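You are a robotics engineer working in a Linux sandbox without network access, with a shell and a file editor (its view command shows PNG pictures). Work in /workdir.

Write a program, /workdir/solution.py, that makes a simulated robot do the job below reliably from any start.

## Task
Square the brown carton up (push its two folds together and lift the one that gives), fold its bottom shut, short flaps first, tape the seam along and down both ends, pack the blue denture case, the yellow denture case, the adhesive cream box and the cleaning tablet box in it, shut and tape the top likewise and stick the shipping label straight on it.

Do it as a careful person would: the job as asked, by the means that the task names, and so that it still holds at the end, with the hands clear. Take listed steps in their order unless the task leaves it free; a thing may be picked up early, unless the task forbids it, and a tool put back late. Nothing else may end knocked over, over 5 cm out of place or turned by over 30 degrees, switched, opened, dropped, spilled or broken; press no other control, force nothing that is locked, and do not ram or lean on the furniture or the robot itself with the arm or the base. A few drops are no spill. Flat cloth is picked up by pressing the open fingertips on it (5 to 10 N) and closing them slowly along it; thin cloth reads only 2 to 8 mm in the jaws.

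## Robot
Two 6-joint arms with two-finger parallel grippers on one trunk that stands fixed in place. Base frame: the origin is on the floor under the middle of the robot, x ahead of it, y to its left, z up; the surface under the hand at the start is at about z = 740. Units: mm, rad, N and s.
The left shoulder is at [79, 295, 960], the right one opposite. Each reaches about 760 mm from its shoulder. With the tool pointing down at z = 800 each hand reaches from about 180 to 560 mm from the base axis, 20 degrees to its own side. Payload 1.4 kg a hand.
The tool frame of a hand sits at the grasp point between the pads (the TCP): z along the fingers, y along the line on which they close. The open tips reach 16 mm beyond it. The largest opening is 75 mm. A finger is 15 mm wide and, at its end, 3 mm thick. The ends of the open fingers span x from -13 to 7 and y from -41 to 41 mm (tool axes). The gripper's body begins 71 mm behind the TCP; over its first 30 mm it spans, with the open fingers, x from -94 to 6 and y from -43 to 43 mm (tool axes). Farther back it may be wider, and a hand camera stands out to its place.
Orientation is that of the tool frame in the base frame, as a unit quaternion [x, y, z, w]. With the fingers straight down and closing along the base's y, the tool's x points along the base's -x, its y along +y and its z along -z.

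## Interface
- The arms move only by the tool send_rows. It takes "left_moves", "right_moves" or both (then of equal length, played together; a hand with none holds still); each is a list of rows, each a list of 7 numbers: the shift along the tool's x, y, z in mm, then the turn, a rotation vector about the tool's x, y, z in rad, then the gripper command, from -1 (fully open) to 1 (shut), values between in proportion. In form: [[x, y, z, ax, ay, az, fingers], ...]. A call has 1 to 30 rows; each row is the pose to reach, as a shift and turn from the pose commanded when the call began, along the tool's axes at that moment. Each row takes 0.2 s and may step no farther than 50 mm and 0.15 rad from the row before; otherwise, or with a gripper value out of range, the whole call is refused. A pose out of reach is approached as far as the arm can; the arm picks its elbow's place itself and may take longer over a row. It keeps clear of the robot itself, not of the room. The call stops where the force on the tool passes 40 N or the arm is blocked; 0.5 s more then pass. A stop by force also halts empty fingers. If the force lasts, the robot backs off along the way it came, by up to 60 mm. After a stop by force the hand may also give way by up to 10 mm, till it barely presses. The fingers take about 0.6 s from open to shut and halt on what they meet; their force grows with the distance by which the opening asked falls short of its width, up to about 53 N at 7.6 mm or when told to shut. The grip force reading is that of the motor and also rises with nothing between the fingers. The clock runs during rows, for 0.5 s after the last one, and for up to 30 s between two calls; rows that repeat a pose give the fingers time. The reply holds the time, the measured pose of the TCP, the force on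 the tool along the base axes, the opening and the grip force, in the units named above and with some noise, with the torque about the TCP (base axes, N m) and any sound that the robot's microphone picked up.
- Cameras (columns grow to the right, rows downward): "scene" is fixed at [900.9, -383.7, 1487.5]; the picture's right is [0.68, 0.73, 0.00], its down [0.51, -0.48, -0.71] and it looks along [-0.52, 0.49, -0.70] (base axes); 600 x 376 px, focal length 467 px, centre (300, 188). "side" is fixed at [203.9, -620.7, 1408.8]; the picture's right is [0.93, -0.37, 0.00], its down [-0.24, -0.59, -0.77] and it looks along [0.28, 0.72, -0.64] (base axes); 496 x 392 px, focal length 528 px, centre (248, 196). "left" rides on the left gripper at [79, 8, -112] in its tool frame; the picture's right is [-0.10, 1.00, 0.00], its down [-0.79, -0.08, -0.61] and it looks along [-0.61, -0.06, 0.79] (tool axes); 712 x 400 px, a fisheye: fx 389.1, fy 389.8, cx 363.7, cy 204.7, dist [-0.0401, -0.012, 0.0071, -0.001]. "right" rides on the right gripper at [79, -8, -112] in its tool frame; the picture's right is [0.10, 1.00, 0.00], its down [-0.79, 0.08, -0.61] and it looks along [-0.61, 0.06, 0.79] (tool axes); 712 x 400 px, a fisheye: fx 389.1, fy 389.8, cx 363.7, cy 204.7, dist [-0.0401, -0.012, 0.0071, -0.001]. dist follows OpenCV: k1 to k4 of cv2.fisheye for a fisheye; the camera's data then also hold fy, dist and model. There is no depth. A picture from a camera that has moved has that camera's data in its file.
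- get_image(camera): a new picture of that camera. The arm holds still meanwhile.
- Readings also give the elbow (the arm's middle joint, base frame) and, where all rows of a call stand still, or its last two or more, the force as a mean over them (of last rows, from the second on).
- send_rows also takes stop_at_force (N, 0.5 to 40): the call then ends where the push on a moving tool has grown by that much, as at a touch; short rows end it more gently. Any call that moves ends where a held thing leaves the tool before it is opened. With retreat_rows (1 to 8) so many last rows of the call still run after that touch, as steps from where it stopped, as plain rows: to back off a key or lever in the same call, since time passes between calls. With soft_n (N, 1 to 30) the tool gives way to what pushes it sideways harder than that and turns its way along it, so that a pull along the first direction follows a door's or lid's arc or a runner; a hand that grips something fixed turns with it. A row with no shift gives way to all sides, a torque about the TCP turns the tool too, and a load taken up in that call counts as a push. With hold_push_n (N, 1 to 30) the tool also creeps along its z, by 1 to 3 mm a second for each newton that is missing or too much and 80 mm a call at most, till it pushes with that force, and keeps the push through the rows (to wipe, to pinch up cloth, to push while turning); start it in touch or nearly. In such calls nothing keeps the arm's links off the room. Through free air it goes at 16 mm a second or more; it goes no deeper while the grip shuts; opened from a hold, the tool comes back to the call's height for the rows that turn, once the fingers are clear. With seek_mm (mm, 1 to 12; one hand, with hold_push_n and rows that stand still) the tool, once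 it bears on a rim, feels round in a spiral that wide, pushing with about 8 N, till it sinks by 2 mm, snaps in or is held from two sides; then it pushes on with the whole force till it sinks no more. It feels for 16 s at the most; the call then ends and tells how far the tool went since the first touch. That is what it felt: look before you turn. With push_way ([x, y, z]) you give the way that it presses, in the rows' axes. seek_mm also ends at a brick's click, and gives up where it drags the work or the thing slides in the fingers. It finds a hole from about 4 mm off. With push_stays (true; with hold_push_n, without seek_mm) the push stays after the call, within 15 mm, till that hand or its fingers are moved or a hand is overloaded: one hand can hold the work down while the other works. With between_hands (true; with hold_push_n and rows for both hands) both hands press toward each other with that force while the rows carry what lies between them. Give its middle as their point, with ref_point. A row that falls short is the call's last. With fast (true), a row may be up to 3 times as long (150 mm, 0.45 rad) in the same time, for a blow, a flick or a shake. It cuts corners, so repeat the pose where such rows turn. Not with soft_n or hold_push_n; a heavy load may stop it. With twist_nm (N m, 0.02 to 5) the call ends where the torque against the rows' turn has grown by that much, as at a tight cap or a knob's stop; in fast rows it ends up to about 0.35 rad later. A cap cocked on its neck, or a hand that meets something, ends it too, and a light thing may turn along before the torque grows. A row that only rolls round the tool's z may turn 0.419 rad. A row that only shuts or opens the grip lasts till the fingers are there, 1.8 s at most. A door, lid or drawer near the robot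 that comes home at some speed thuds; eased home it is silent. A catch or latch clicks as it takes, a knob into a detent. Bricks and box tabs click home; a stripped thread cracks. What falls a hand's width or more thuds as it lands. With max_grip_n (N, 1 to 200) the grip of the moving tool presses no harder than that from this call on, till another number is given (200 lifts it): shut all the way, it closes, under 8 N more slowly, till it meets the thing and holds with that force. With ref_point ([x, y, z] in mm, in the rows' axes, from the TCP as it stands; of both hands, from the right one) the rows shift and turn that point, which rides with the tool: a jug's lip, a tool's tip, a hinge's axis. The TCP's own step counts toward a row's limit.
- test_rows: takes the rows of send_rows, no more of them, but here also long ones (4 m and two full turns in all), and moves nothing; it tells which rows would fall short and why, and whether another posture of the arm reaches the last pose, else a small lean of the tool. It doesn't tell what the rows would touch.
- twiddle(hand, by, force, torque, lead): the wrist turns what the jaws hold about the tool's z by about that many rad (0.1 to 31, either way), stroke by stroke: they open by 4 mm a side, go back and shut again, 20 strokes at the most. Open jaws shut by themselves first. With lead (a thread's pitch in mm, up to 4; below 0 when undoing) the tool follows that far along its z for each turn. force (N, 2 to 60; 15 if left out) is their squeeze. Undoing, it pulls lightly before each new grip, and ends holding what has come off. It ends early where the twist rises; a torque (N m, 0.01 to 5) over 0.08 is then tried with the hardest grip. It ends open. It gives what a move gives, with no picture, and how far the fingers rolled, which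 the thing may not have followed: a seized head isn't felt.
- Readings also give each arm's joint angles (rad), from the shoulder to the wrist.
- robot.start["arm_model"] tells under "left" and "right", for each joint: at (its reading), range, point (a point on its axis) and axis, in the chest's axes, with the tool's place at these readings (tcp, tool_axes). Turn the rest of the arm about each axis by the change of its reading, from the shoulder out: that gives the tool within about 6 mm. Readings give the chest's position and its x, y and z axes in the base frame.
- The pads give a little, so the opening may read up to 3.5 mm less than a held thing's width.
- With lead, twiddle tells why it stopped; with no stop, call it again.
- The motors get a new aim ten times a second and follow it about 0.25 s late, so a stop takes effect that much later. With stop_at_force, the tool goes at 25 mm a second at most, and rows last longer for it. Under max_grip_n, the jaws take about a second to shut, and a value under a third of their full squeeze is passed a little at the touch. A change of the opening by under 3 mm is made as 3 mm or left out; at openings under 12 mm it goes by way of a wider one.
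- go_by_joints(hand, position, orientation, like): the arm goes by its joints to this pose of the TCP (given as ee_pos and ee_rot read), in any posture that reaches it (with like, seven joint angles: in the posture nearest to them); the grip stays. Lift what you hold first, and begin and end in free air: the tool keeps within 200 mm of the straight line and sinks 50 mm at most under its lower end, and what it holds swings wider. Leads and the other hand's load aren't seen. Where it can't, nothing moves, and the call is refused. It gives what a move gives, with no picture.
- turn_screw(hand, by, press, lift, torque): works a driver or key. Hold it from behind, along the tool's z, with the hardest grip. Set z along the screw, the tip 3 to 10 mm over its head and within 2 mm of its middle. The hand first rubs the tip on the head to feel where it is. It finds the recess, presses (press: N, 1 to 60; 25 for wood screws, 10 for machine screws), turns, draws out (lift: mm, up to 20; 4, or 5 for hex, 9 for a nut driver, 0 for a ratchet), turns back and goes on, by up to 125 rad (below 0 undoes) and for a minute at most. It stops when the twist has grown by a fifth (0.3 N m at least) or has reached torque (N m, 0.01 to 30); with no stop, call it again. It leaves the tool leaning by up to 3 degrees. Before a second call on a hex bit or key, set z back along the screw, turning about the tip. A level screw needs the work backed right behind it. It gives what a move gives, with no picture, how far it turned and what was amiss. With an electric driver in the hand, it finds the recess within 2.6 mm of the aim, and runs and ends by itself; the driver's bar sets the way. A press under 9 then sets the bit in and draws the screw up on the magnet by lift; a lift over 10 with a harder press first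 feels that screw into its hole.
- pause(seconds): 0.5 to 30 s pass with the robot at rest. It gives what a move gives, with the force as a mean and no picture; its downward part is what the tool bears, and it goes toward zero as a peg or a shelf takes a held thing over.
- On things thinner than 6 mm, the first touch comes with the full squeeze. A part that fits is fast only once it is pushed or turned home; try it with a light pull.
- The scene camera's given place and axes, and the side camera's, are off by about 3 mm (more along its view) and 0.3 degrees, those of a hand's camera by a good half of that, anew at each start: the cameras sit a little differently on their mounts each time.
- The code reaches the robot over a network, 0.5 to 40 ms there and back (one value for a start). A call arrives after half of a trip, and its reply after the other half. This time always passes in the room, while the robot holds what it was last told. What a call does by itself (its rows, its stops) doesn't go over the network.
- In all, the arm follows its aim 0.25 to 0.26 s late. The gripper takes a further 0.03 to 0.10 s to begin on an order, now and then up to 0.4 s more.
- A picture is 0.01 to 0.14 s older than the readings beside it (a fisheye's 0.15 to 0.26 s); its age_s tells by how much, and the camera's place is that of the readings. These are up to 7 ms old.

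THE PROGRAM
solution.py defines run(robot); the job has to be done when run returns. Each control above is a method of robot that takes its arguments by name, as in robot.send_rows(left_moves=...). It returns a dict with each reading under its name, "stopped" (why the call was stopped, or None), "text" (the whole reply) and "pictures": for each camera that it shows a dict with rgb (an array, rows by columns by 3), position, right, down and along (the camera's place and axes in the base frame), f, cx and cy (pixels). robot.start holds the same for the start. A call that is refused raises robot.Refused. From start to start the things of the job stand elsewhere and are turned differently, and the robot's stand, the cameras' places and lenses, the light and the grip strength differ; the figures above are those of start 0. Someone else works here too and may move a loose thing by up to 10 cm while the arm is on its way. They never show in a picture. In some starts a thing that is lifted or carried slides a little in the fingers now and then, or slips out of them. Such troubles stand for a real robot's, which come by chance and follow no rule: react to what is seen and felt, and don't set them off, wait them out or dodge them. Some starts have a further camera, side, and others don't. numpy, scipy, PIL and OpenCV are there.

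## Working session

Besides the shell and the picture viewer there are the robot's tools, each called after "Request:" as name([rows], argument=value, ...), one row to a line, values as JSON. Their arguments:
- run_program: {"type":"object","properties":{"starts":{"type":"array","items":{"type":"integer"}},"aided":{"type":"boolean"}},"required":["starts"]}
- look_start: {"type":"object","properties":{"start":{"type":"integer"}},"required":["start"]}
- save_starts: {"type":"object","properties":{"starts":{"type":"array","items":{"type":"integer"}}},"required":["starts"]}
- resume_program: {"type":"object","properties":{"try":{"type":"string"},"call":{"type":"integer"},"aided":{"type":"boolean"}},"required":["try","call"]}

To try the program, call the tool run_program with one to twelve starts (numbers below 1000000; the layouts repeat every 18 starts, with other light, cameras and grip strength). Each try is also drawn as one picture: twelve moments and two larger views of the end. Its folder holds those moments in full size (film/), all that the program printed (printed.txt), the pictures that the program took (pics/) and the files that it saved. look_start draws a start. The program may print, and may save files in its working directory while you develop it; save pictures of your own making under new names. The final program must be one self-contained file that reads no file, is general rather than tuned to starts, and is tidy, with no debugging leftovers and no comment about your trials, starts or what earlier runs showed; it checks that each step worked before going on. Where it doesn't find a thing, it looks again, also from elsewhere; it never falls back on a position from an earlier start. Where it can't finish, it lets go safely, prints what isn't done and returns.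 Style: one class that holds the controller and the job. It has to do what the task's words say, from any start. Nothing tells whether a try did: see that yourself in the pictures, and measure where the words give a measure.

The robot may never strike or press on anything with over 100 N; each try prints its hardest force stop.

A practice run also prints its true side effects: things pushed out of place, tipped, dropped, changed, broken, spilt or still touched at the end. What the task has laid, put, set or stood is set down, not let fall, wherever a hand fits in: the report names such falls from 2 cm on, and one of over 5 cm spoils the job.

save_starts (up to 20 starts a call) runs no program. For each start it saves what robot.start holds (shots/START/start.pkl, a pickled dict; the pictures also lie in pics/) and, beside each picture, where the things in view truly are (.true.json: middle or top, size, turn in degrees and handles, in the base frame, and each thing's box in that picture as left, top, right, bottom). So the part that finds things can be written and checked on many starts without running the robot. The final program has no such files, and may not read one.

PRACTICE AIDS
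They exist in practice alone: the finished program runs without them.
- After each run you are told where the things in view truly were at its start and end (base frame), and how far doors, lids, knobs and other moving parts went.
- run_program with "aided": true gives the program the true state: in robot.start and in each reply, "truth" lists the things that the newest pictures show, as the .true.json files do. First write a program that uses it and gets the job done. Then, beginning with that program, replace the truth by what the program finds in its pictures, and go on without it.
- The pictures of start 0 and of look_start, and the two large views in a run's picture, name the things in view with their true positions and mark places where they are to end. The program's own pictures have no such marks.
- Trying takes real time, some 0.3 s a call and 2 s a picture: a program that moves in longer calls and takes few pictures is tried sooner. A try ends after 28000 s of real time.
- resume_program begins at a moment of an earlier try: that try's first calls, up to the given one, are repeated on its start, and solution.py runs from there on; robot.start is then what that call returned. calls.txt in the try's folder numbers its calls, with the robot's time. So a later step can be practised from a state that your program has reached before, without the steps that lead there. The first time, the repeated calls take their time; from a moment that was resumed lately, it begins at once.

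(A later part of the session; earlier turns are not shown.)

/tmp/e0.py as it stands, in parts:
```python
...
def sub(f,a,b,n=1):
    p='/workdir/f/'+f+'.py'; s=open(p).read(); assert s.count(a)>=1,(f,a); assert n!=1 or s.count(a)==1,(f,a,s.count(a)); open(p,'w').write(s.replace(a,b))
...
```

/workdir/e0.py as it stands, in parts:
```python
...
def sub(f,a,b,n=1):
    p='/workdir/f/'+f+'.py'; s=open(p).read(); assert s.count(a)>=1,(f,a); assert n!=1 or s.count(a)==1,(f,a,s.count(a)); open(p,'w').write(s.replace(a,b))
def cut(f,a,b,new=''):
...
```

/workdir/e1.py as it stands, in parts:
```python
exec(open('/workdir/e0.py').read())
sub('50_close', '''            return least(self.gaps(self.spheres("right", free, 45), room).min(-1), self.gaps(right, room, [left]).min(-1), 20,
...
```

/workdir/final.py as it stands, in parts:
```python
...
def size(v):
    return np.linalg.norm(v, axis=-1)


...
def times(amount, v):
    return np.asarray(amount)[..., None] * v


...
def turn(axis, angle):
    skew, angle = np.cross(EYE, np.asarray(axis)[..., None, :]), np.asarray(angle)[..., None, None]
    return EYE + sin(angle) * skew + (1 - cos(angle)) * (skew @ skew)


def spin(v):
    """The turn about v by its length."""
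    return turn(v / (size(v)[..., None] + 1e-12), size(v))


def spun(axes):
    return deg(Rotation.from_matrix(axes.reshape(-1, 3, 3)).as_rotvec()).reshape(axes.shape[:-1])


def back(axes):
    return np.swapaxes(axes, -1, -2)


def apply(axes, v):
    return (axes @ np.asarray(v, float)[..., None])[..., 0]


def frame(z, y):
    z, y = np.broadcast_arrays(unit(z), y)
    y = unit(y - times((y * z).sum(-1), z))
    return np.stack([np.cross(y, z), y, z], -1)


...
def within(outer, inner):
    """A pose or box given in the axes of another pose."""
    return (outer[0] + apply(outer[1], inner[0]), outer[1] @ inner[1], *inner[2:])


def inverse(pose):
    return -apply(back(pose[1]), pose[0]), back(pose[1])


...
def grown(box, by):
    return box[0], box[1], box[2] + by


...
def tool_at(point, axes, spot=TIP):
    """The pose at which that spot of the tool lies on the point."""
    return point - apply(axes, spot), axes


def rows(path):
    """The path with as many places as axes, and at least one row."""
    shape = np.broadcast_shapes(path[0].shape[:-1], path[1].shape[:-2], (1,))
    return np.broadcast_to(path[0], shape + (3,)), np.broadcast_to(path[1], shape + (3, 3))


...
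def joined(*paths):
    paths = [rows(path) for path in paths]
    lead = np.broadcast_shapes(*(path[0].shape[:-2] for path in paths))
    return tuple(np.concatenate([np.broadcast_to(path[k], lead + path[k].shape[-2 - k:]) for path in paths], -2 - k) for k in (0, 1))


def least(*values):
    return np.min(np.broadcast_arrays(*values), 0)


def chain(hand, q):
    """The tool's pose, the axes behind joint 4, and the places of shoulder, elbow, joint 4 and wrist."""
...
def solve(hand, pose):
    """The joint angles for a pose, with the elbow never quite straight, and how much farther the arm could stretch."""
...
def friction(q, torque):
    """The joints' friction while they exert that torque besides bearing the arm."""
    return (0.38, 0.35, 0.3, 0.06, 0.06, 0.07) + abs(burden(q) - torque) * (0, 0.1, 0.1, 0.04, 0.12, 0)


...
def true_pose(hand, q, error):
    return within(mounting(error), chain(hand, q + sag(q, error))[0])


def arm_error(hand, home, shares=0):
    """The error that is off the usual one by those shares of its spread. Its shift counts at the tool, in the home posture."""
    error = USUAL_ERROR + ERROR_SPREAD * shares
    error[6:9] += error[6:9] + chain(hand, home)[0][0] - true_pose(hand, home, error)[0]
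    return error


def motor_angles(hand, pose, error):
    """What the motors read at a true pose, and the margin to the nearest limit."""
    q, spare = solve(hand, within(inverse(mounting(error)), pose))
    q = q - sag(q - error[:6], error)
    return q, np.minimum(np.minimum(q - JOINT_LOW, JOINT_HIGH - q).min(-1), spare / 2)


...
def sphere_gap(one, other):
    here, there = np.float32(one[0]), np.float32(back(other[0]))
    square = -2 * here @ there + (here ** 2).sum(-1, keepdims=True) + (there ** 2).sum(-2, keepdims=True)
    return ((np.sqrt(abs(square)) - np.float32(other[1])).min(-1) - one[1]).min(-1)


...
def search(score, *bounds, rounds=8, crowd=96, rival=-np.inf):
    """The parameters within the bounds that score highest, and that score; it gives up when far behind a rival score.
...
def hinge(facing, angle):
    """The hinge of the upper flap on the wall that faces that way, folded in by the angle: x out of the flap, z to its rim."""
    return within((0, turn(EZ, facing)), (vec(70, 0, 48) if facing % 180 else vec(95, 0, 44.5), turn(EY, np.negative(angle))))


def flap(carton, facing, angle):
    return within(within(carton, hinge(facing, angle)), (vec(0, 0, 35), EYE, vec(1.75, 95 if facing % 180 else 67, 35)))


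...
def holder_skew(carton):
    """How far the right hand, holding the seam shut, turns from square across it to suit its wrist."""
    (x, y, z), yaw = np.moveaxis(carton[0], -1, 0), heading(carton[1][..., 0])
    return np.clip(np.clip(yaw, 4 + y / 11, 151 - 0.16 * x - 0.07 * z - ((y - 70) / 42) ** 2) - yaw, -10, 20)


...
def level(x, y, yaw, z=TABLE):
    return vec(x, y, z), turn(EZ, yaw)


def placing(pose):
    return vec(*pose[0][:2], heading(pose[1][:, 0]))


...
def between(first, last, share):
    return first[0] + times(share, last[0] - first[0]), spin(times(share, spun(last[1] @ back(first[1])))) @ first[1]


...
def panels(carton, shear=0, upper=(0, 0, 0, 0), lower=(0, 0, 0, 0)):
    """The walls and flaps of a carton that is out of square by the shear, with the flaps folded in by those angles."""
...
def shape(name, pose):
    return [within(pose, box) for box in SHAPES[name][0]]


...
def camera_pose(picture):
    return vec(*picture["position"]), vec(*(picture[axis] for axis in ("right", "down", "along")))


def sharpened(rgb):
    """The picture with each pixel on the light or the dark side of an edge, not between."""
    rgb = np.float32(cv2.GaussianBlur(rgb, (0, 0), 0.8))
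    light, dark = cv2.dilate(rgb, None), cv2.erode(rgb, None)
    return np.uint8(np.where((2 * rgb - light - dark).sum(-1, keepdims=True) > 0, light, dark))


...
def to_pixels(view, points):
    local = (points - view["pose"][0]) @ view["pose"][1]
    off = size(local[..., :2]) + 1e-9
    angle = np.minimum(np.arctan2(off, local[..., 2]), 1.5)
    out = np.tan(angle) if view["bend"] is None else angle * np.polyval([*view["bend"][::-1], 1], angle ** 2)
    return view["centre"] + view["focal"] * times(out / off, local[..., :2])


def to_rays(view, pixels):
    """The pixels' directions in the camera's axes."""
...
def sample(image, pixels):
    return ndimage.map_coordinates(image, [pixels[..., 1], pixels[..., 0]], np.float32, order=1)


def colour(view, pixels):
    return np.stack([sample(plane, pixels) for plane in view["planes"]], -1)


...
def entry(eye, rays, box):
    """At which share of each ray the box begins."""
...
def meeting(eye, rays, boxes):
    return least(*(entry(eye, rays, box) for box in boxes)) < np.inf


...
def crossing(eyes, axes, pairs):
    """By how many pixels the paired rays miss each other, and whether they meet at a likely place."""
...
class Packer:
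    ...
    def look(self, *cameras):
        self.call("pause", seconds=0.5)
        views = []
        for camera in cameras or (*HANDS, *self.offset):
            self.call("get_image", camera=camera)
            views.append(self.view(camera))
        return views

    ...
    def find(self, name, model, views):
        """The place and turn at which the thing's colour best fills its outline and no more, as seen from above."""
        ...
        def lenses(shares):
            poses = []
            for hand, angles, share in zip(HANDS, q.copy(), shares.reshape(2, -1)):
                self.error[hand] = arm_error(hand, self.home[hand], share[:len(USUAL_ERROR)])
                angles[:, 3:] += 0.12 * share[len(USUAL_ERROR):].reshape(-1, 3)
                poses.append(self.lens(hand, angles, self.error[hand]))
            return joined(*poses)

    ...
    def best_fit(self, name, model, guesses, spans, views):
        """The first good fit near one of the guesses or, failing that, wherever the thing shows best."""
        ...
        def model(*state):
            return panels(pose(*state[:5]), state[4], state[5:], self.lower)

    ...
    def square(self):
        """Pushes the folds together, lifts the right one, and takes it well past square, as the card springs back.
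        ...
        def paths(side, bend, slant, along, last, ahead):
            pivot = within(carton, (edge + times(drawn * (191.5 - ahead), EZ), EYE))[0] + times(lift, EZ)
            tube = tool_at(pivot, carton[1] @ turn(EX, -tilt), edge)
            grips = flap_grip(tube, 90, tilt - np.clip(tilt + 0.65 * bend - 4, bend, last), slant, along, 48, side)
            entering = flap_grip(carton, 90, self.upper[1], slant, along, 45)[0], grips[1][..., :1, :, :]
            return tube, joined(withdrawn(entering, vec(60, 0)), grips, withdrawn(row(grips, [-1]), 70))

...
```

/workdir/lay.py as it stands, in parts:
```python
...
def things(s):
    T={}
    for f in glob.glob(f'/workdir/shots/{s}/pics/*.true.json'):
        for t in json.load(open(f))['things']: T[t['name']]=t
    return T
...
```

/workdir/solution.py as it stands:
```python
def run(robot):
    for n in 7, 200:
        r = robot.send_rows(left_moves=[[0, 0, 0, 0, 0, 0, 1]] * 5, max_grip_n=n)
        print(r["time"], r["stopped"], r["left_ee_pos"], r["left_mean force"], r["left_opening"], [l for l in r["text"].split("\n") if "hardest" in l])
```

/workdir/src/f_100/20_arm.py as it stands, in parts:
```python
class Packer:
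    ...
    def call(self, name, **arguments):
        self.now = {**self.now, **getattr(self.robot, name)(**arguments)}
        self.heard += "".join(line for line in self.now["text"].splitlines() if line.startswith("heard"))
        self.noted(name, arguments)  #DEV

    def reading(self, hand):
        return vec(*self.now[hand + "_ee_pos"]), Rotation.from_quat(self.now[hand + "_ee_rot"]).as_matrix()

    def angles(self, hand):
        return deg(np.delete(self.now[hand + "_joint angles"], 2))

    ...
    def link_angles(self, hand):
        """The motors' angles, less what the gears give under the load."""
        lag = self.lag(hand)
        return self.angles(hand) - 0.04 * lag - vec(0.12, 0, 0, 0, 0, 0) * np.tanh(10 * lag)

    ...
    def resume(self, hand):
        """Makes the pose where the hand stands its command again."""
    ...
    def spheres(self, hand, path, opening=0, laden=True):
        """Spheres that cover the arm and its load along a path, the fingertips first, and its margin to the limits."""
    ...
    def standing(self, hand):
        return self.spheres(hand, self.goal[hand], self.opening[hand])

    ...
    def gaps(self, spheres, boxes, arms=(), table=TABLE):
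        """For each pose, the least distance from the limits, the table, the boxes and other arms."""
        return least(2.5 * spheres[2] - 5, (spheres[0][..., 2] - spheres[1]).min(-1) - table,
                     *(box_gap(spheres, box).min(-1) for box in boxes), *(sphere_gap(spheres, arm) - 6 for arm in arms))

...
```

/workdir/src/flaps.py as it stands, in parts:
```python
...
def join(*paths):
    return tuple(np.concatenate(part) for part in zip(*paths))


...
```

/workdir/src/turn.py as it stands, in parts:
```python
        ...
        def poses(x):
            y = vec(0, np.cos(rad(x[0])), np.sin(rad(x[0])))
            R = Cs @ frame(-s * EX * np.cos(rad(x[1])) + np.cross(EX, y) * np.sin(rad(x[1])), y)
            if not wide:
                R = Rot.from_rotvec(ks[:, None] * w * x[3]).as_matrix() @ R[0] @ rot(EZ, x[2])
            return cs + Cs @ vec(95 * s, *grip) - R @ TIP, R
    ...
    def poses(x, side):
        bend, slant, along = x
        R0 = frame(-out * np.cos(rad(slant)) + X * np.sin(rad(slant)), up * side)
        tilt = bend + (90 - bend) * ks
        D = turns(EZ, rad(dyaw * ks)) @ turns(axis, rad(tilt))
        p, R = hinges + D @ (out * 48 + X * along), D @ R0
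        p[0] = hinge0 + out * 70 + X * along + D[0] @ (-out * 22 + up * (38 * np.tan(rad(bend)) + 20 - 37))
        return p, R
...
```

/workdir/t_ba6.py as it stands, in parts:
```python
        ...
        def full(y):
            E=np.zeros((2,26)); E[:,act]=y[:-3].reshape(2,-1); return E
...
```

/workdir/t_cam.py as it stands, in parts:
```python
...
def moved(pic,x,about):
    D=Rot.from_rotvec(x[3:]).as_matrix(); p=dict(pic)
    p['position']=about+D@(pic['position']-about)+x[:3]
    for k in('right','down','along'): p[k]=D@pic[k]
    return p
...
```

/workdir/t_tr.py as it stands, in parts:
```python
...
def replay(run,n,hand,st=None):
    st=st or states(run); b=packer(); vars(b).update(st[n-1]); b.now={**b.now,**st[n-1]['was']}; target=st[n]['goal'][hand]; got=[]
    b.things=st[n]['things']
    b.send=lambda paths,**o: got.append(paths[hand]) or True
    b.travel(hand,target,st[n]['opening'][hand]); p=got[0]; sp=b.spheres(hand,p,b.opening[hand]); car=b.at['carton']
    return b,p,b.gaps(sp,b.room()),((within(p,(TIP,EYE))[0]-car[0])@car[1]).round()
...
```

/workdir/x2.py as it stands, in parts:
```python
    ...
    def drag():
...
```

```bash
cd /workdir
cat >> e0.py <<'E'
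def reps(f, text):
    """Blocks '@@ [n] prefix' followed by new text: the n lines from the one that starts with prefix are replaced, at its indent."""
    p='/workdir/f/'+f+'.py'; L=open(p).read().split('\n')
    for block in ('\n'+text.strip('\n')).split('\n@@ ')[1:]:
        head,*new=block.split('\n'); m=re.match(r'(\d+) (.*)',head); n,head=(int(m[1]),m[2]) if m else (1,head)
        k=[i for i,l in enumerate(L) if l.strip().startswith(head)]; assert len(k)==1,(f,head,k); k=k[0]
        pad=L[k][:len(L[k])-len(L[k].lstrip())]; L[k:k+n]=[pad+l if l else '' for l in new]
    open(p,'w').write('\n'.join(L))
E
cat > /tmp/e2.py <<'E'
exec(open('/workdir/e0.py').read())
reps('00_head', r'''
@@ 2 Lengths are in mm
Lengths are in mm, angles in degrees, forces in N. A pose is a pair of a place and axes; a box is a pose with half
sizes. The geometry takes any leading dimensions, so that whole paths, and many candidates for them, are worked out at
once. Each move is planned by a search for the most room round the arms, less a cost for unusual postures.
@@ 2 FINGER = np.array
FINGER = np.array([(-3, 1.5, 14, 2), (5, 1.5, 14, 2), (-10, 3, 4, 3), (4, 3, 4, 3), (-19, 4, -6, 4), (3, 4, -6, 4),
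                   (-27, 6, -18, 6), (1, 6, -18, 6), (-35, 8, -30, 8), (-1, 8, -30, 8), (-43, 14, -50, 14),
                   (-7, 14, -50, 14), (-84, 14, -63, 12)])
@@ PALM = np.array
PALM = np.array([(x, y, -77, 12) for x in (-83, -44, -5) for y in (-32, 0, 32)]
                + [(-44, 0, z, 31) for z in (-108, -132, -156, -180)]
@@ return tuple(np.concatenate([np.broadcast_to
return (np.concatenate([np.broadcast_to(places, lead + places.shape[-2:]) for places, _ in paths], -2),
        np.concatenate([np.broadcast_to(axes, lead + axes.shape[-3:]) for _, axes in paths], -3))
@@ 3 joints = [(-side * EZ
joints = [(-side * EZ, vec(60, 300 * side, 0)), *((axes[..., 1], at) for at in (shoulder, elbow, fourth)),
          (-side * axes[..., 0], wrist), (-side * tool[1][..., 2], wrist)]
motions = [np.broadcast_arrays(np.cross(axis, point - at) / 1000, axis) for axis, at in joints]
return np.stack([np.concatenate(motion, -1) for motion in motions], -2)
@@ return error[:6] + np.where
wrist = error[10] * (0.37 * torque + 0.12 * np.tanh(torque / 0.05))
return error[:6] + np.where(np.arange(6) < 3, 0.03 * torque, wrist)
@@ """The error that is off
"""The error that is off the usual one by those shares of its spread. Its shift counts at the tool at home."""
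@@ return np.sqrt(sum(np.maximum(out
outside = np.sqrt(sum(np.maximum(out, 0) ** 2 for out in (x, y, z)))
return outside + np.maximum(np.maximum(x, y), z).clip(max=0) - spheres[1]
''')
reps('05_things', r'''
@@ FACINGS =
# The carton's axes: x along its long walls, z toward the end that is worked on. It is 190 by 140 and 96 high, and its
# flaps are 70 long. TUBE is its half size with all flaps straight.
FACINGS = (0, 90, 180, 270)
TUBE = vec(97, 72, 118)
@@ 2 """The hinge of the upper flap
"""The hinge of the upper flap that faces that way, folded in by the angle: x out of the flap, z to its rim."""
crease = vec(70, 0, 48) if facing % 180 else vec(95, 0, 44.5)
return within((0, turn(EZ, facing)), (crease, turn(EY, np.negative(angle))))
@@ return within(within(carton, hinge(facing, angle)), (vec(0, along
axes = frame(vec(0, sin(slant), -cos(slant)), times(np.sign(side), EX))
return within(within(carton, hinge(facing, angle)), (vec(0, along, out), axes))
@@ 2 """The right hand's fingers lying
"""The right hand's fingers lying across the seam, or drawn out from there. They roll a little to ease the wrist."""
seam = within(carton, level(along, 0, holder_skew(carton), 46))
heel, axes = within(seam, (vec(0, 16 - out, up), frame(vec(0, sin(lean), -cos(lean)), EX)))
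@@ GUN_SPHERES =
GUN_SPHERES = np.array([(x, -15, 0, 18) for x in (-140, -112, -84, -56)]
                       + [(35, 12, 0, 56), (-20, -15, -10, 22), (95, -30, -22, 12), (125, -25, 0, 14)]
@@ 5 SEAM =
SEAM = {
    "near end": [(-135, 70, 82, 0, 0), (-122, 12, 82, 0, 0), (-111, 12, 82, 0, 0),
                 (-110, 12, 82, 4.5, 0), (-110, 42, 88, 4.5, 0)],
    "near top": [(-111, 42, 88, 0, 0), (-118, 48, 88, 0, 0), (-112, 73, 88, 0, 0), (-86, 73, 88, 0, 0),
                 (-84, 64, 88, 0, 0), (-84, 63, 88, 0, -5), (-40, 63, 85, 0, -5)],
    "top": [(86, 63, 42, 0, -6), (86, 64, 42, 0, 0)],
    "far end": [(97, 71, 40, 0, 0), (121, 64, 36, 0, 0), (121, 40, 36, 0, 0), (111, 38, 36, 0, 0),
                (110, 38, 36, -4.5, 0), (110, 12, 36, -4.5, 0)],
    "cut": [(112, 12, 62, -4, 0)],
}
@@ 2 """The gun with its roller
"""The gun with its roller at that place over the seam. Toward the ends it swings sideways, to ease the arm."""
axes = turn(EZ, swing * along / 110) @ frame(EY, vec(-sin(slope), 0, cos(slope)))
return within(carton, tool_at(vec(along, 0, up), axes, ROLLER))
@@ 2 GOODS =
GOODS = {"blue denture case": vec(78, 58, 36), "yellow denture case": vec(78, 58, 36),
         "cleaning tablet box": vec(70, 45, 34), "adhesive cream box": vec(105, 30, 24)}
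@@ 2 LOOSE_GRIP =
# How far a grip may be off a box's middle, and how far it may lean, tilt and twist.
NEAT_GRIP, LOOSE_GRIP = (15, 45, 6, 12), (26, 62, 16, 26)
SPREAD = -15  # where the long flaps rest once they are bent outward
@@ 2 return [box for facing in FACINGS
boxes = []
for facing in FACINGS:
    long = facing % 180 > 0
    side = vec(1, 0, -48), EYE, vec(2, 97 if long else 72, 48)
    boxes += [within(within(carton, hinge(facing, 0)), side), flap(carton, facing, SPREAD * long)]
return boxes
@@ FURNITURE =
FURNITURE = {"wall": (vec(0, 898, 400), EYE, vec(2000, 500, 1000)),
             "lever": (vec(-355, 385, 281), EYE, vec(80, 28, 18)),
@@ points = np.array([point for point
lattice = itertools.product(np.linspace(-1, 1, count), repeat=3)
points = np.array([point for point in lattice if sorted(np.abs(point))[1] == 1])
@@ wall = within(carton, (turn
middle = turn(EZ, facing + shear * long)[..., 0] * (70 if long else 95)
wall = within(carton, (middle, turn(EZ, facing + shear * (not long))))
@@ 5 SHAPES =
SHAPES = {
    "gun": ([(vec(x, -16.5, 0), EYE, vec(16.2, 10.3, 15.5)) for x in (-137, -104.5, -72, -39.5)]
            + [(vec(35, 9.5, 25), turn(EZ, yaw), vec(34, 14, 1)) for yaw in (0, 45, 90, 135)], 29),
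    "tape": ([(ROLLER - 6 * EX, EYE, vec(16, 9, 24))], 29),
    "label": ([(np.zeros(3), EYE, vec(57, 38, 0.3))], 75),
    "blue denture case": (CASE, 18),
    "yellow denture case": (CASE, 18),
    "cleaning tablet box": ([(np.zeros(3), EYE, vec(35, 22.5, 17))], 17),
    "adhesive cream box": ([(11.5 * EZ, EYE, vec(52.5, 15, 0.5))], 12),
}
@@ 2 HULLS =
HULLS = {
    "gun": [(vec(-87, -16, 0), EYE, vec(67, 12, 18)), (vec(35, 10, 0), EYE, vec(53, 53, 29)),
            (vec(115, -35, 0), EYE, vec(40, 25, 29))],
    "label": [(vec(26, 0, -37), EYE, vec(59, 60, 38)), *SHAPES["label"][0]],
    **{name: [(np.zeros(3), EYE, whole / 2)] for name, whole in GOODS.items()},
}
''')
reps('10_see', r'''
@@ 5 COLOURS =
COLOURS = {
    "carton": [(20, 46, 0.25, 0.5, 0.2, 1), (20, 60, 0.4, 2, 0.2, 0)],
    "gun": [(-15, 14, 0.42, 2, 0.3, 1)],
    "tape": [(15, 44, 0.55, 2, 0.7, 1), (10, 44, 0.1, 2, 1.9, 1)],
    "label": [WHITE],
    "blue denture case": [(195, 230, 0.36, 2, 0.3, 1), (198, 228, 0.15, 2, 1.5, 1), STICKER],
    "yellow denture case": [(34, 62, 0.52, 2, 0.5, 1), (30, 62, 0.8, 2, 0.4, 1), (44, 66, 0.22, 2, 2.2, 1), STICKER],
    "cleaning tablet box": [(236, 330, 0.11, 2, 0.2, 1)],
    "adhesive cream box": [WHITE, (110, 185, 0.12, 2, 1, 1)],
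}
@@ 2 CARD =
CARD = vec(2.36, 2, 1.5)  # the carton's red, green and blue, in shares of grey
FAINT, GLIMPSED, SEEN, WELL_SEEN = 0.4, 0.55, 0.7, 0.85  # qualities of a fit
@@ FINGER_RIM =
FINGER_PROFILE = (7, 16, 3), (-5, 16, 3), (7, -45, 26), (7, -62, 26), (-55, -42, 26), (-97, -56, 26)
FINGER_RIM = np.array([(x, y, z) for x, z, thick in FINGER_PROFILE for y in (-1, thick)])
@@ 2 return dict(camera=camera
return dict(camera=camera, rgb=rgb, planes=cv2.split(sharpened(rgb)), clear=np.ones(rgb.shape[:2], np.uint8),
            pose=camera_pose(picture), focal=vec(picture["f"], picture.get("fy", picture["f"])),
            centre=vec(picture["cx"], picture["cy"]), bend=picture.get("dist"))
@@ 4 hue, saturation, brightness =
hsv = cv2.cvtColor(np.float32(rgb).reshape(1, -1, 3), cv2.COLOR_RGB2HSV).reshape(rgb.shape)
hue, saturation, brightness = (hsv[..., 0] + 40) % 360 - 40, hsv[..., 1], hsv[..., 2]
margins = [least((hue - first) / 4, (last - hue) / 4, (saturation - pale) / 0.04, (deep - saturation) / 0.04,
                 (brightness / dark - 1) / 0.15, worth) for first, last, pale, deep, dark, worth in COLOURS[name]]
return np.max(margins, 0).clip(-1)
@@ keys, marks = sift
grey = cv2.cvtColor(view["rgb"], cv2.COLOR_RGB2GRAY)
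keys, marks = sift.detectAndCompute(grey, cv2.erode(view["clear"], np.ones((7, 7))))
@@ marks, rays = np.sqrt
marks = np.sqrt(marks / marks.sum(1, keepdims=True))
rays = to_rays(view, np.array([key.pt for key in keys]) - 0.25)
@@ found.append(np.c_
pairs = np.c_[np.full((len(rays), 2), (i, j)), rays, other_rays[best]][sure]
found.append(pairs[::len(pairs) // 60 + 1])
@@ one, other, base =
one, other, base = apply(axes[i], pairs[:, 2:5]), apply(axes[j], pairs[:, 5:]), eyes[j] - eyes[i]
@@ return 390 *
miss = 390 * (normal * base).sum(1) / np.sqrt(square) / (np.hypot(*far) + 1e-9)
return miss, (far > 80).all(0) & (far < 1200).all(0) & (square > 0.01)
''')
reps('20_arm', r'''
@@ 18 self.home = {hand
self.home = {hand: self.angles(hand) for hand in HANDS}
# How the arms and cameras are off from what they read.
self.error = {hand: arm_error(hand, self.home[hand]) for hand in HANDS}
self.mount = {hand: within(inverse(chain(hand, self.home[hand])[0]), camera_pose(self.now["pictures"][hand]))
              for hand in HANDS}
self.offset = {camera: np.zeros(3) for camera in self.now["pictures"] if camera not in HANDS}
if NOSIDE: self.offset.pop("side", 0)  #DEV
self.grey = {}
# Each hand's last command, and the true pose that it aims at.
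self.sent = {hand: self.reading(hand) for hand in HANDS}
self.goal = {hand: self.pose(hand) for hand in HANDS}
self.opening = {hand: min(self.now[hand + "_opening"], 75) for hand in HANDS}
# What leads the command past the goal: corrections, the joints' friction, a push, and a force across that.
self.bias = {hand: np.zeros(6) for hand in HANDS}
self.drag = {hand: np.zeros(6) for hand in HANDS}
self.push = {hand: (np.zeros(3), TIP) for hand in HANDS}
self.rub = {hand: np.zeros(3) for hand in HANDS}
self.held, self.seat, self.carried, self.weight = {}, {}, {}, {}
# The things' poses and boxes; what is in and on the carton, its flaps' angles, and how far it is out of square.
self.at, self.things = {}, {}
self.load, self.upper, self.lower, self.shear = {}, np.zeros(4), np.zeros(4), -88
self.maybe = []  # how else the carton may lie, if the last move failed
self.bench = self.station = level(420, 110, 0)
self.gun_home, self.higher, self.heard = None, 1, ""
@@ 3 place, axes = self.sent[hand] =
place, axes = self.sent[hand] = self.reading(hand)
orientation = Rotation.from_matrix(axes).as_quat()
try:
    self.call("go_by_joints", hand=hand, position=place.tolist(), orientation=orientation.tolist())
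@@ 31 def send(self
def command(self, hand, path):
    """The joint angles to ask for, led past the path by as much as friction and loads hold the arm back."""
    q, drags = motor_angles(hand, joined(self.goal[hand], path), self.error[hand])[0], []
    for change in np.diff(q, axis=0):
        self.drag[hand] = np.clip(self.drag[hand] + change / 0.2, -1, 1)
        drags.append(self.drag[hand])
    loads = self.weight[hand], (self.push[hand][0] + self.rub[hand], self.push[hand][1])
    torque = sum(self.torque(hand, q, load) for load in loads)
    lead = self.bias[hand] + (torque + 0.75 * friction(q, torque) * (drags[:1] + drags)) / STIFFNESS
    lead += times(np.linspace(1, 0, len(q)) ** 2, solve(hand, self.sent[hand])[0] - q[0] - lead[0])
    self.goal[hand] = row(path, -1)
    return np.clip(q + lead, JOINT_LOW + 0.3, JOINT_HIGH - 0.3)

def send(self, paths, **options):
    """Plays the paths' rows; tells whether nothing stopped them."""
    commands = {hand: self.command(hand, path) for hand, path in paths.items()}
    counts = np.max([strides(chain(hand, q)[0], 45, 8) for hand, q in commands.items()], 0).astype(int) + 1
    marks = np.concatenate([k + np.arange(1, n + 1) / n for k, n in enumerate(counts)])
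    for part in np.array_split(marks, -(-len(marks) // 30)):
        moves = {}
        for hand, q in commands.items():
            path = chain(hand, vec(*(np.interp(part, np.arange(len(q)), joint) for joint in q.T)))[0]
            place, axes = within(inverse(self.sent[hand]), path)
            fingers = np.full(len(part), 1 - self.opening[hand] / 37.5)
            moves[hand + "_moves"] = np.c_[place, rad(spun(axes)), fingers].tolist()
            self.sent[hand] = row(path, -1)
        self.call("send_rows", **moves, **options)
        if self.now["stopped"] or "out of reach" in self.now["text"]:
            let_go = "left the tool" in self.now["text"]
            for hand in HANDS if self.now["stopped"] else paths:
                self.resume(hand)
            reached = sum(size(rows(path)[0] - self.goal[hand][0]) for hand, path in paths.items()).argmin()
            rest = {hand: row(path, slice(reached, None)) for hand, path in paths.items()}
            return let_go and self.send(rest, **options)
@@ return let_go and self.send({hand
@@ 4 ways = {hand: joined(self.goal
ways = {hand: joined(self.goal[hand], row(path, np.minimum(np.arange(count), len(rows(path)[0]) - 1)))
        for hand, path in paths.items()}
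steps = np.max([strides(way, step, min(step / 2.5, 7)) for way in ways.values()], 0).astype(int) + 1
leg, share = np.repeat(np.arange(count), steps), np.concatenate([np.arange(1, n + 1) / n for n in steps])
@@ return {hand: (p[leg]
return {hand: between(row(way, leg), row(way, leg + 1), share) for hand, way in ways.items()}
@@ rub = plane @ self.rub
compliance = motion.T @ (motion / STIFFNESS[:, None])
rub = plane @ self.rub[hand] + 0.7 * np.linalg.solve(compliance, lack @ motion)
@@ tool = np.vstack([np.stack([finger
fingers = np.stack([finger, finger * (1, -1, 1, 1)], 1).reshape(-1, 4)
tool = np.vstack([fingers, PALM] + [self.carried[hand]] * laden)
@@ arm = [(wrist - 62
arm = [(wrist - 62 * axes[..., 0], 42), ((wrist + fourth) / 2 - 45 * axes[..., 0], 30),
       (elbow, 67), (0.4 * shoulder + 0.6 * elbow, 38)]
@@ 2 bulk = vec(0, 0, 24
half = vec(97 + 70 * abs(sin(self.shear)), 3 + 70 * cos(self.shear), 24 + below / 2)
bulk = within(pose, (vec(0, 0, 24 - below / 2), EYE, half))
self.at["carton"], self.things["carton"] = pose, [bulk, *panels(pose, self.shear, self.upper)[1::3]]
@@ return ((gaps - wanted)
cost = np.abs(vec(*bulge)).sum((-1, -2)) / 25 + run[..., -1] / 100
return ((gaps - wanted) * 50 / (wanted.clip(5) + 15)).min(-1) - cost
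@@ bulge, best = max((bulge
wider = search(score, *[(-reach, reach)] * 12, crowd=48, rounds=10)
bulge, best = max((bulge, best), wider, key=lambda found: found[1])
@@ spent = np.cumsum
spent = np.cumsum(strides(path, 28, 6) / pace + 0.015)
@@ first = max(HANDS
def gap(hand):
    return sphere_gap(self.spheres(hand, poses[hand], opening), self.standing(OTHER[hand])).min()

first = max(HANDS, key=gap)
@@ avoid = *avoid
midway = true_pose(hand, np.linspace(*ends, 5)[2:4], self.error[hand])
avoid = *avoid, self.spheres(hand, joined(midway, path), 45)
''')
reps('05_things', r'''
@@ def outline(
def strides(path, step, swing):
    """How many steps of that length, or of that turn, each leg of the path takes."""
    places, axes = path
    return np.maximum(size(np.diff(places, axis=0)) / step, size(spun(axes[1:] @ back(axes[:-1]))) / swing)


def outline(path, half, count=5):
''')
sub('20_arm','''        try:
            self.call("go_by_joints", hand=hand, position=place.tolist(), orientation=orientation.tolist())
        except self.robot.Refused:
            pass
''','''        with contextlib.suppress(self.robot.Refused):
            self.call("go_by_joints", hand=hand, position=place.tolist(), orientation=orientation.tolist())
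''')
reps('30_look', r'''
@@ return within(true_pose(hand, q, error)
place, axes = self.mount[hand]
return within(true_pose(hand, q, error), (place + error[11:14], spin(error[14:]) @ axes))
@@ view["angles"] =
read = solve(camera, within(view["pose"], inverse(self.mount[camera])))[0]
view["angles"] = read + self.link_angles(camera) - self.angles(camera)
@@ 3 rgb = np.vstack([colour
seen = [colour(view, to_pixels(view, points)) for view in views if view["camera"] == camera]
rgb = np.vstack(seen + [np.tile(70 * CARD, (9, 1))])
red, green, blue = rgb.T
brown = (red > blue + 30) & (red > 1.25 * blue) & (red < 2.1 * blue) & (red < 1.35 * green)
self.grey[camera] = np.median(rgb[brown], 0) / CARD
@@ return self.room(name) + [grown
load = [within(within(self.at["carton"], pose), HULLS[other][-1]) for other, pose in self.load.items()]
return self.room(name) + [grown(box, 4) for box in load]
@@ plain = np.all([sample
unhidden = [entry(view["pose"][0], rays, box) > 1 for box in hiding]
plain = np.all([sample(view["clear"], pixels) > 0.99, *unhidden], 0)
@@ 3 outlines = np.float32
masks = np.float32(meeting(1e5 * EZ, near.reshape(-1, 3) - 1e5 * EZ, boxes)).reshape(-1, *near.shape[:2])
rings = [cv2.dilate(mask, None, iterations=3) - mask for mask in masks]
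filled = np.array([cv2.filter2D(chart, -1, mask / mask.sum() - 0.6 * ring / ring.sum())
                   for mask, ring in zip(masks, rings)])
@@ best = tried[np.argmax(sum
cover = sum(meeting(eye, rays, boxes) @ like for eye, rays, like in seen)
best = tried[np.argmax(cover - 8 * size((tried - guess) / (spans + 1e-9)) ** 2)]
@@ inside, outside =
inside, outside = (sum(like[hit == side].sum() for hit, like in seen)
                   / (30 + sum(abs(like[hit == side]).sum() for hit, like in seen)) for side in (1, 0))
@@ 6 total = 0
bench, total = level(x, y, yaw), 0
for view, (rim, across) in itertools.product(views, BENCH_RIMS):
    pixels = [to_pixels(view, within(bench, (rim + side * width * across, EYE))[0]) for side in (-1, 1)]
    step = np.subtract(*(np.log(colour(view, side) + 10) for side in pixels))
    contrast = np.clip(5 * step - 4 * step.mean(-1, keepdims=True), -0.3, 0.3)
    plain = least(*(sample(view["clear"], side) for side in pixels))
    total = total + size(times(plain, contrast).mean(-2))
@@ room, others = self.room()
room = self.room()
others = [(centres, radii + 15) for centres, radii in map(all_of, (self.standing(OTHER[hand]), *avoid))]
@@ return (least(self.gaps(self.spheres(hand, pose, 75)
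gap = self.gaps(self.spheres(hand, pose, 75), room, others)
return (least(gap, 45) - off / 8 - abs(lean[2]) / 10)[:, 0]
@@ u, v, far, *lean =
low, high = (-40, -200, 270, -50, -70, -180), (160, 240, 420, 80, 70, 180)
u, v, far, *lean = np.random.default_rng(0).uniform(low, high, (5000, 6)).T
@@ 2 slopes = np.array([crossing
changes = np.array([crossing(*lenses(shares + step / 1000), pairs)[0] - miss for step in steps])
slopes = changes * 1000 * weight
shares -= np.linalg.solve(slopes @ slopes.T + steps, slopes @ (miss * weight) + shares)
''')
reps('35_find', r'''
@@ anywhere = ((
anywhere = ((*self.find(name, lambda *place: model(*place, *guess[3:]), views), *guess[3:])
            for guess in guesses)
@@ 2 known = placing
known, spans = placing(self.at.get(name, self.bench)), (15, 15, 60 if name in GOODS else 20)
(x, y, yaw), quality = self.best_fit(name, lambda *place: shape(name, pose(*place)), [known], spans, views)
@@ """Notes how the carton stands
"""Notes how the carton stands or lies, with its shear and its upper flaps; tells whether it is seen."""
@@ found, quality = self.best_fit("carton"
spans = 25, 25, 12, 0, 20, *[25 * (stances[0, 2, 2] > 0.9)] * 4
found, quality = self.best_fit("carton", model, guesses, spans, views)
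@@ """Brings a hand to the start
"""Brings a hand to the start of a plan for a loose thing, anew if that has moved.
Gives the plan, with its path set by a last look."""
''')
E
python3 /tmp/e2.py && sed -n '/def command/,/def move/p' f/20_arm.py | tail -22; sed -n '/def __init__/,/# The arms/p' f/20_arm.py | tail -8
```

```text
                moves[hand + "_moves"] = np.c_[place, rad(spun(axes)), fingers].tolist()
                self.sent[hand] = row(path, -1)
            self.call("send_rows", **moves, **options)
            if self.now["stopped"] or "out of reach" in self.now["text"]:
                let_go = "left the tool" in self.now["text"]
                for hand in HANDS if self.now["stopped"] else paths:
                    self.resume(hand)
                reached = sum(size(rows(path)[0] - self.goal[hand][0]) for hand, path in paths.items()).argmin()
                rest = {hand: row(path, slice(reached, None)) for hand, path in paths.items()}
                return let_go and self.send(rest, **options)
        return True

    def spaced(self, paths, step):
        """The paths from the hands' goals on, with equal numbers of rows at most one step apart."""
        count = max(len(rows(path)[0]) for path in paths.values())
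        ways = {hand: joined(self.goal[hand], row(path, np.minimum(np.arange(count), len(rows(path)[0]) - 1)))
                for hand, path in paths.items()}
        steps = np.max([strides(way, step, min(step / 2.5, 7)) for way in ways.values()], 0).astype(int) + 1
        leg, share = np.repeat(np.arange(count), steps), np.concatenate([np.arange(1, n + 1) / n for n in steps])
        return {hand: between(row(way, leg), row(way, leg + 1), share) for hand, way in ways.items()}

    def move(self, step=15, **paths):
        self.at, self.things = {}, {}
        self.load, self.upper, self.lower, self.shear = {}, np.zeros(4), np.zeros(4), -88
        self.maybe = []  # how else the carton may lie, if the last move failed
        self.bench = self.station = level(420, 110, 0)
        self.gun_home, self.higher, self.heard = None, 1, ""
            self.hold(hand, None)

    # The arms
```

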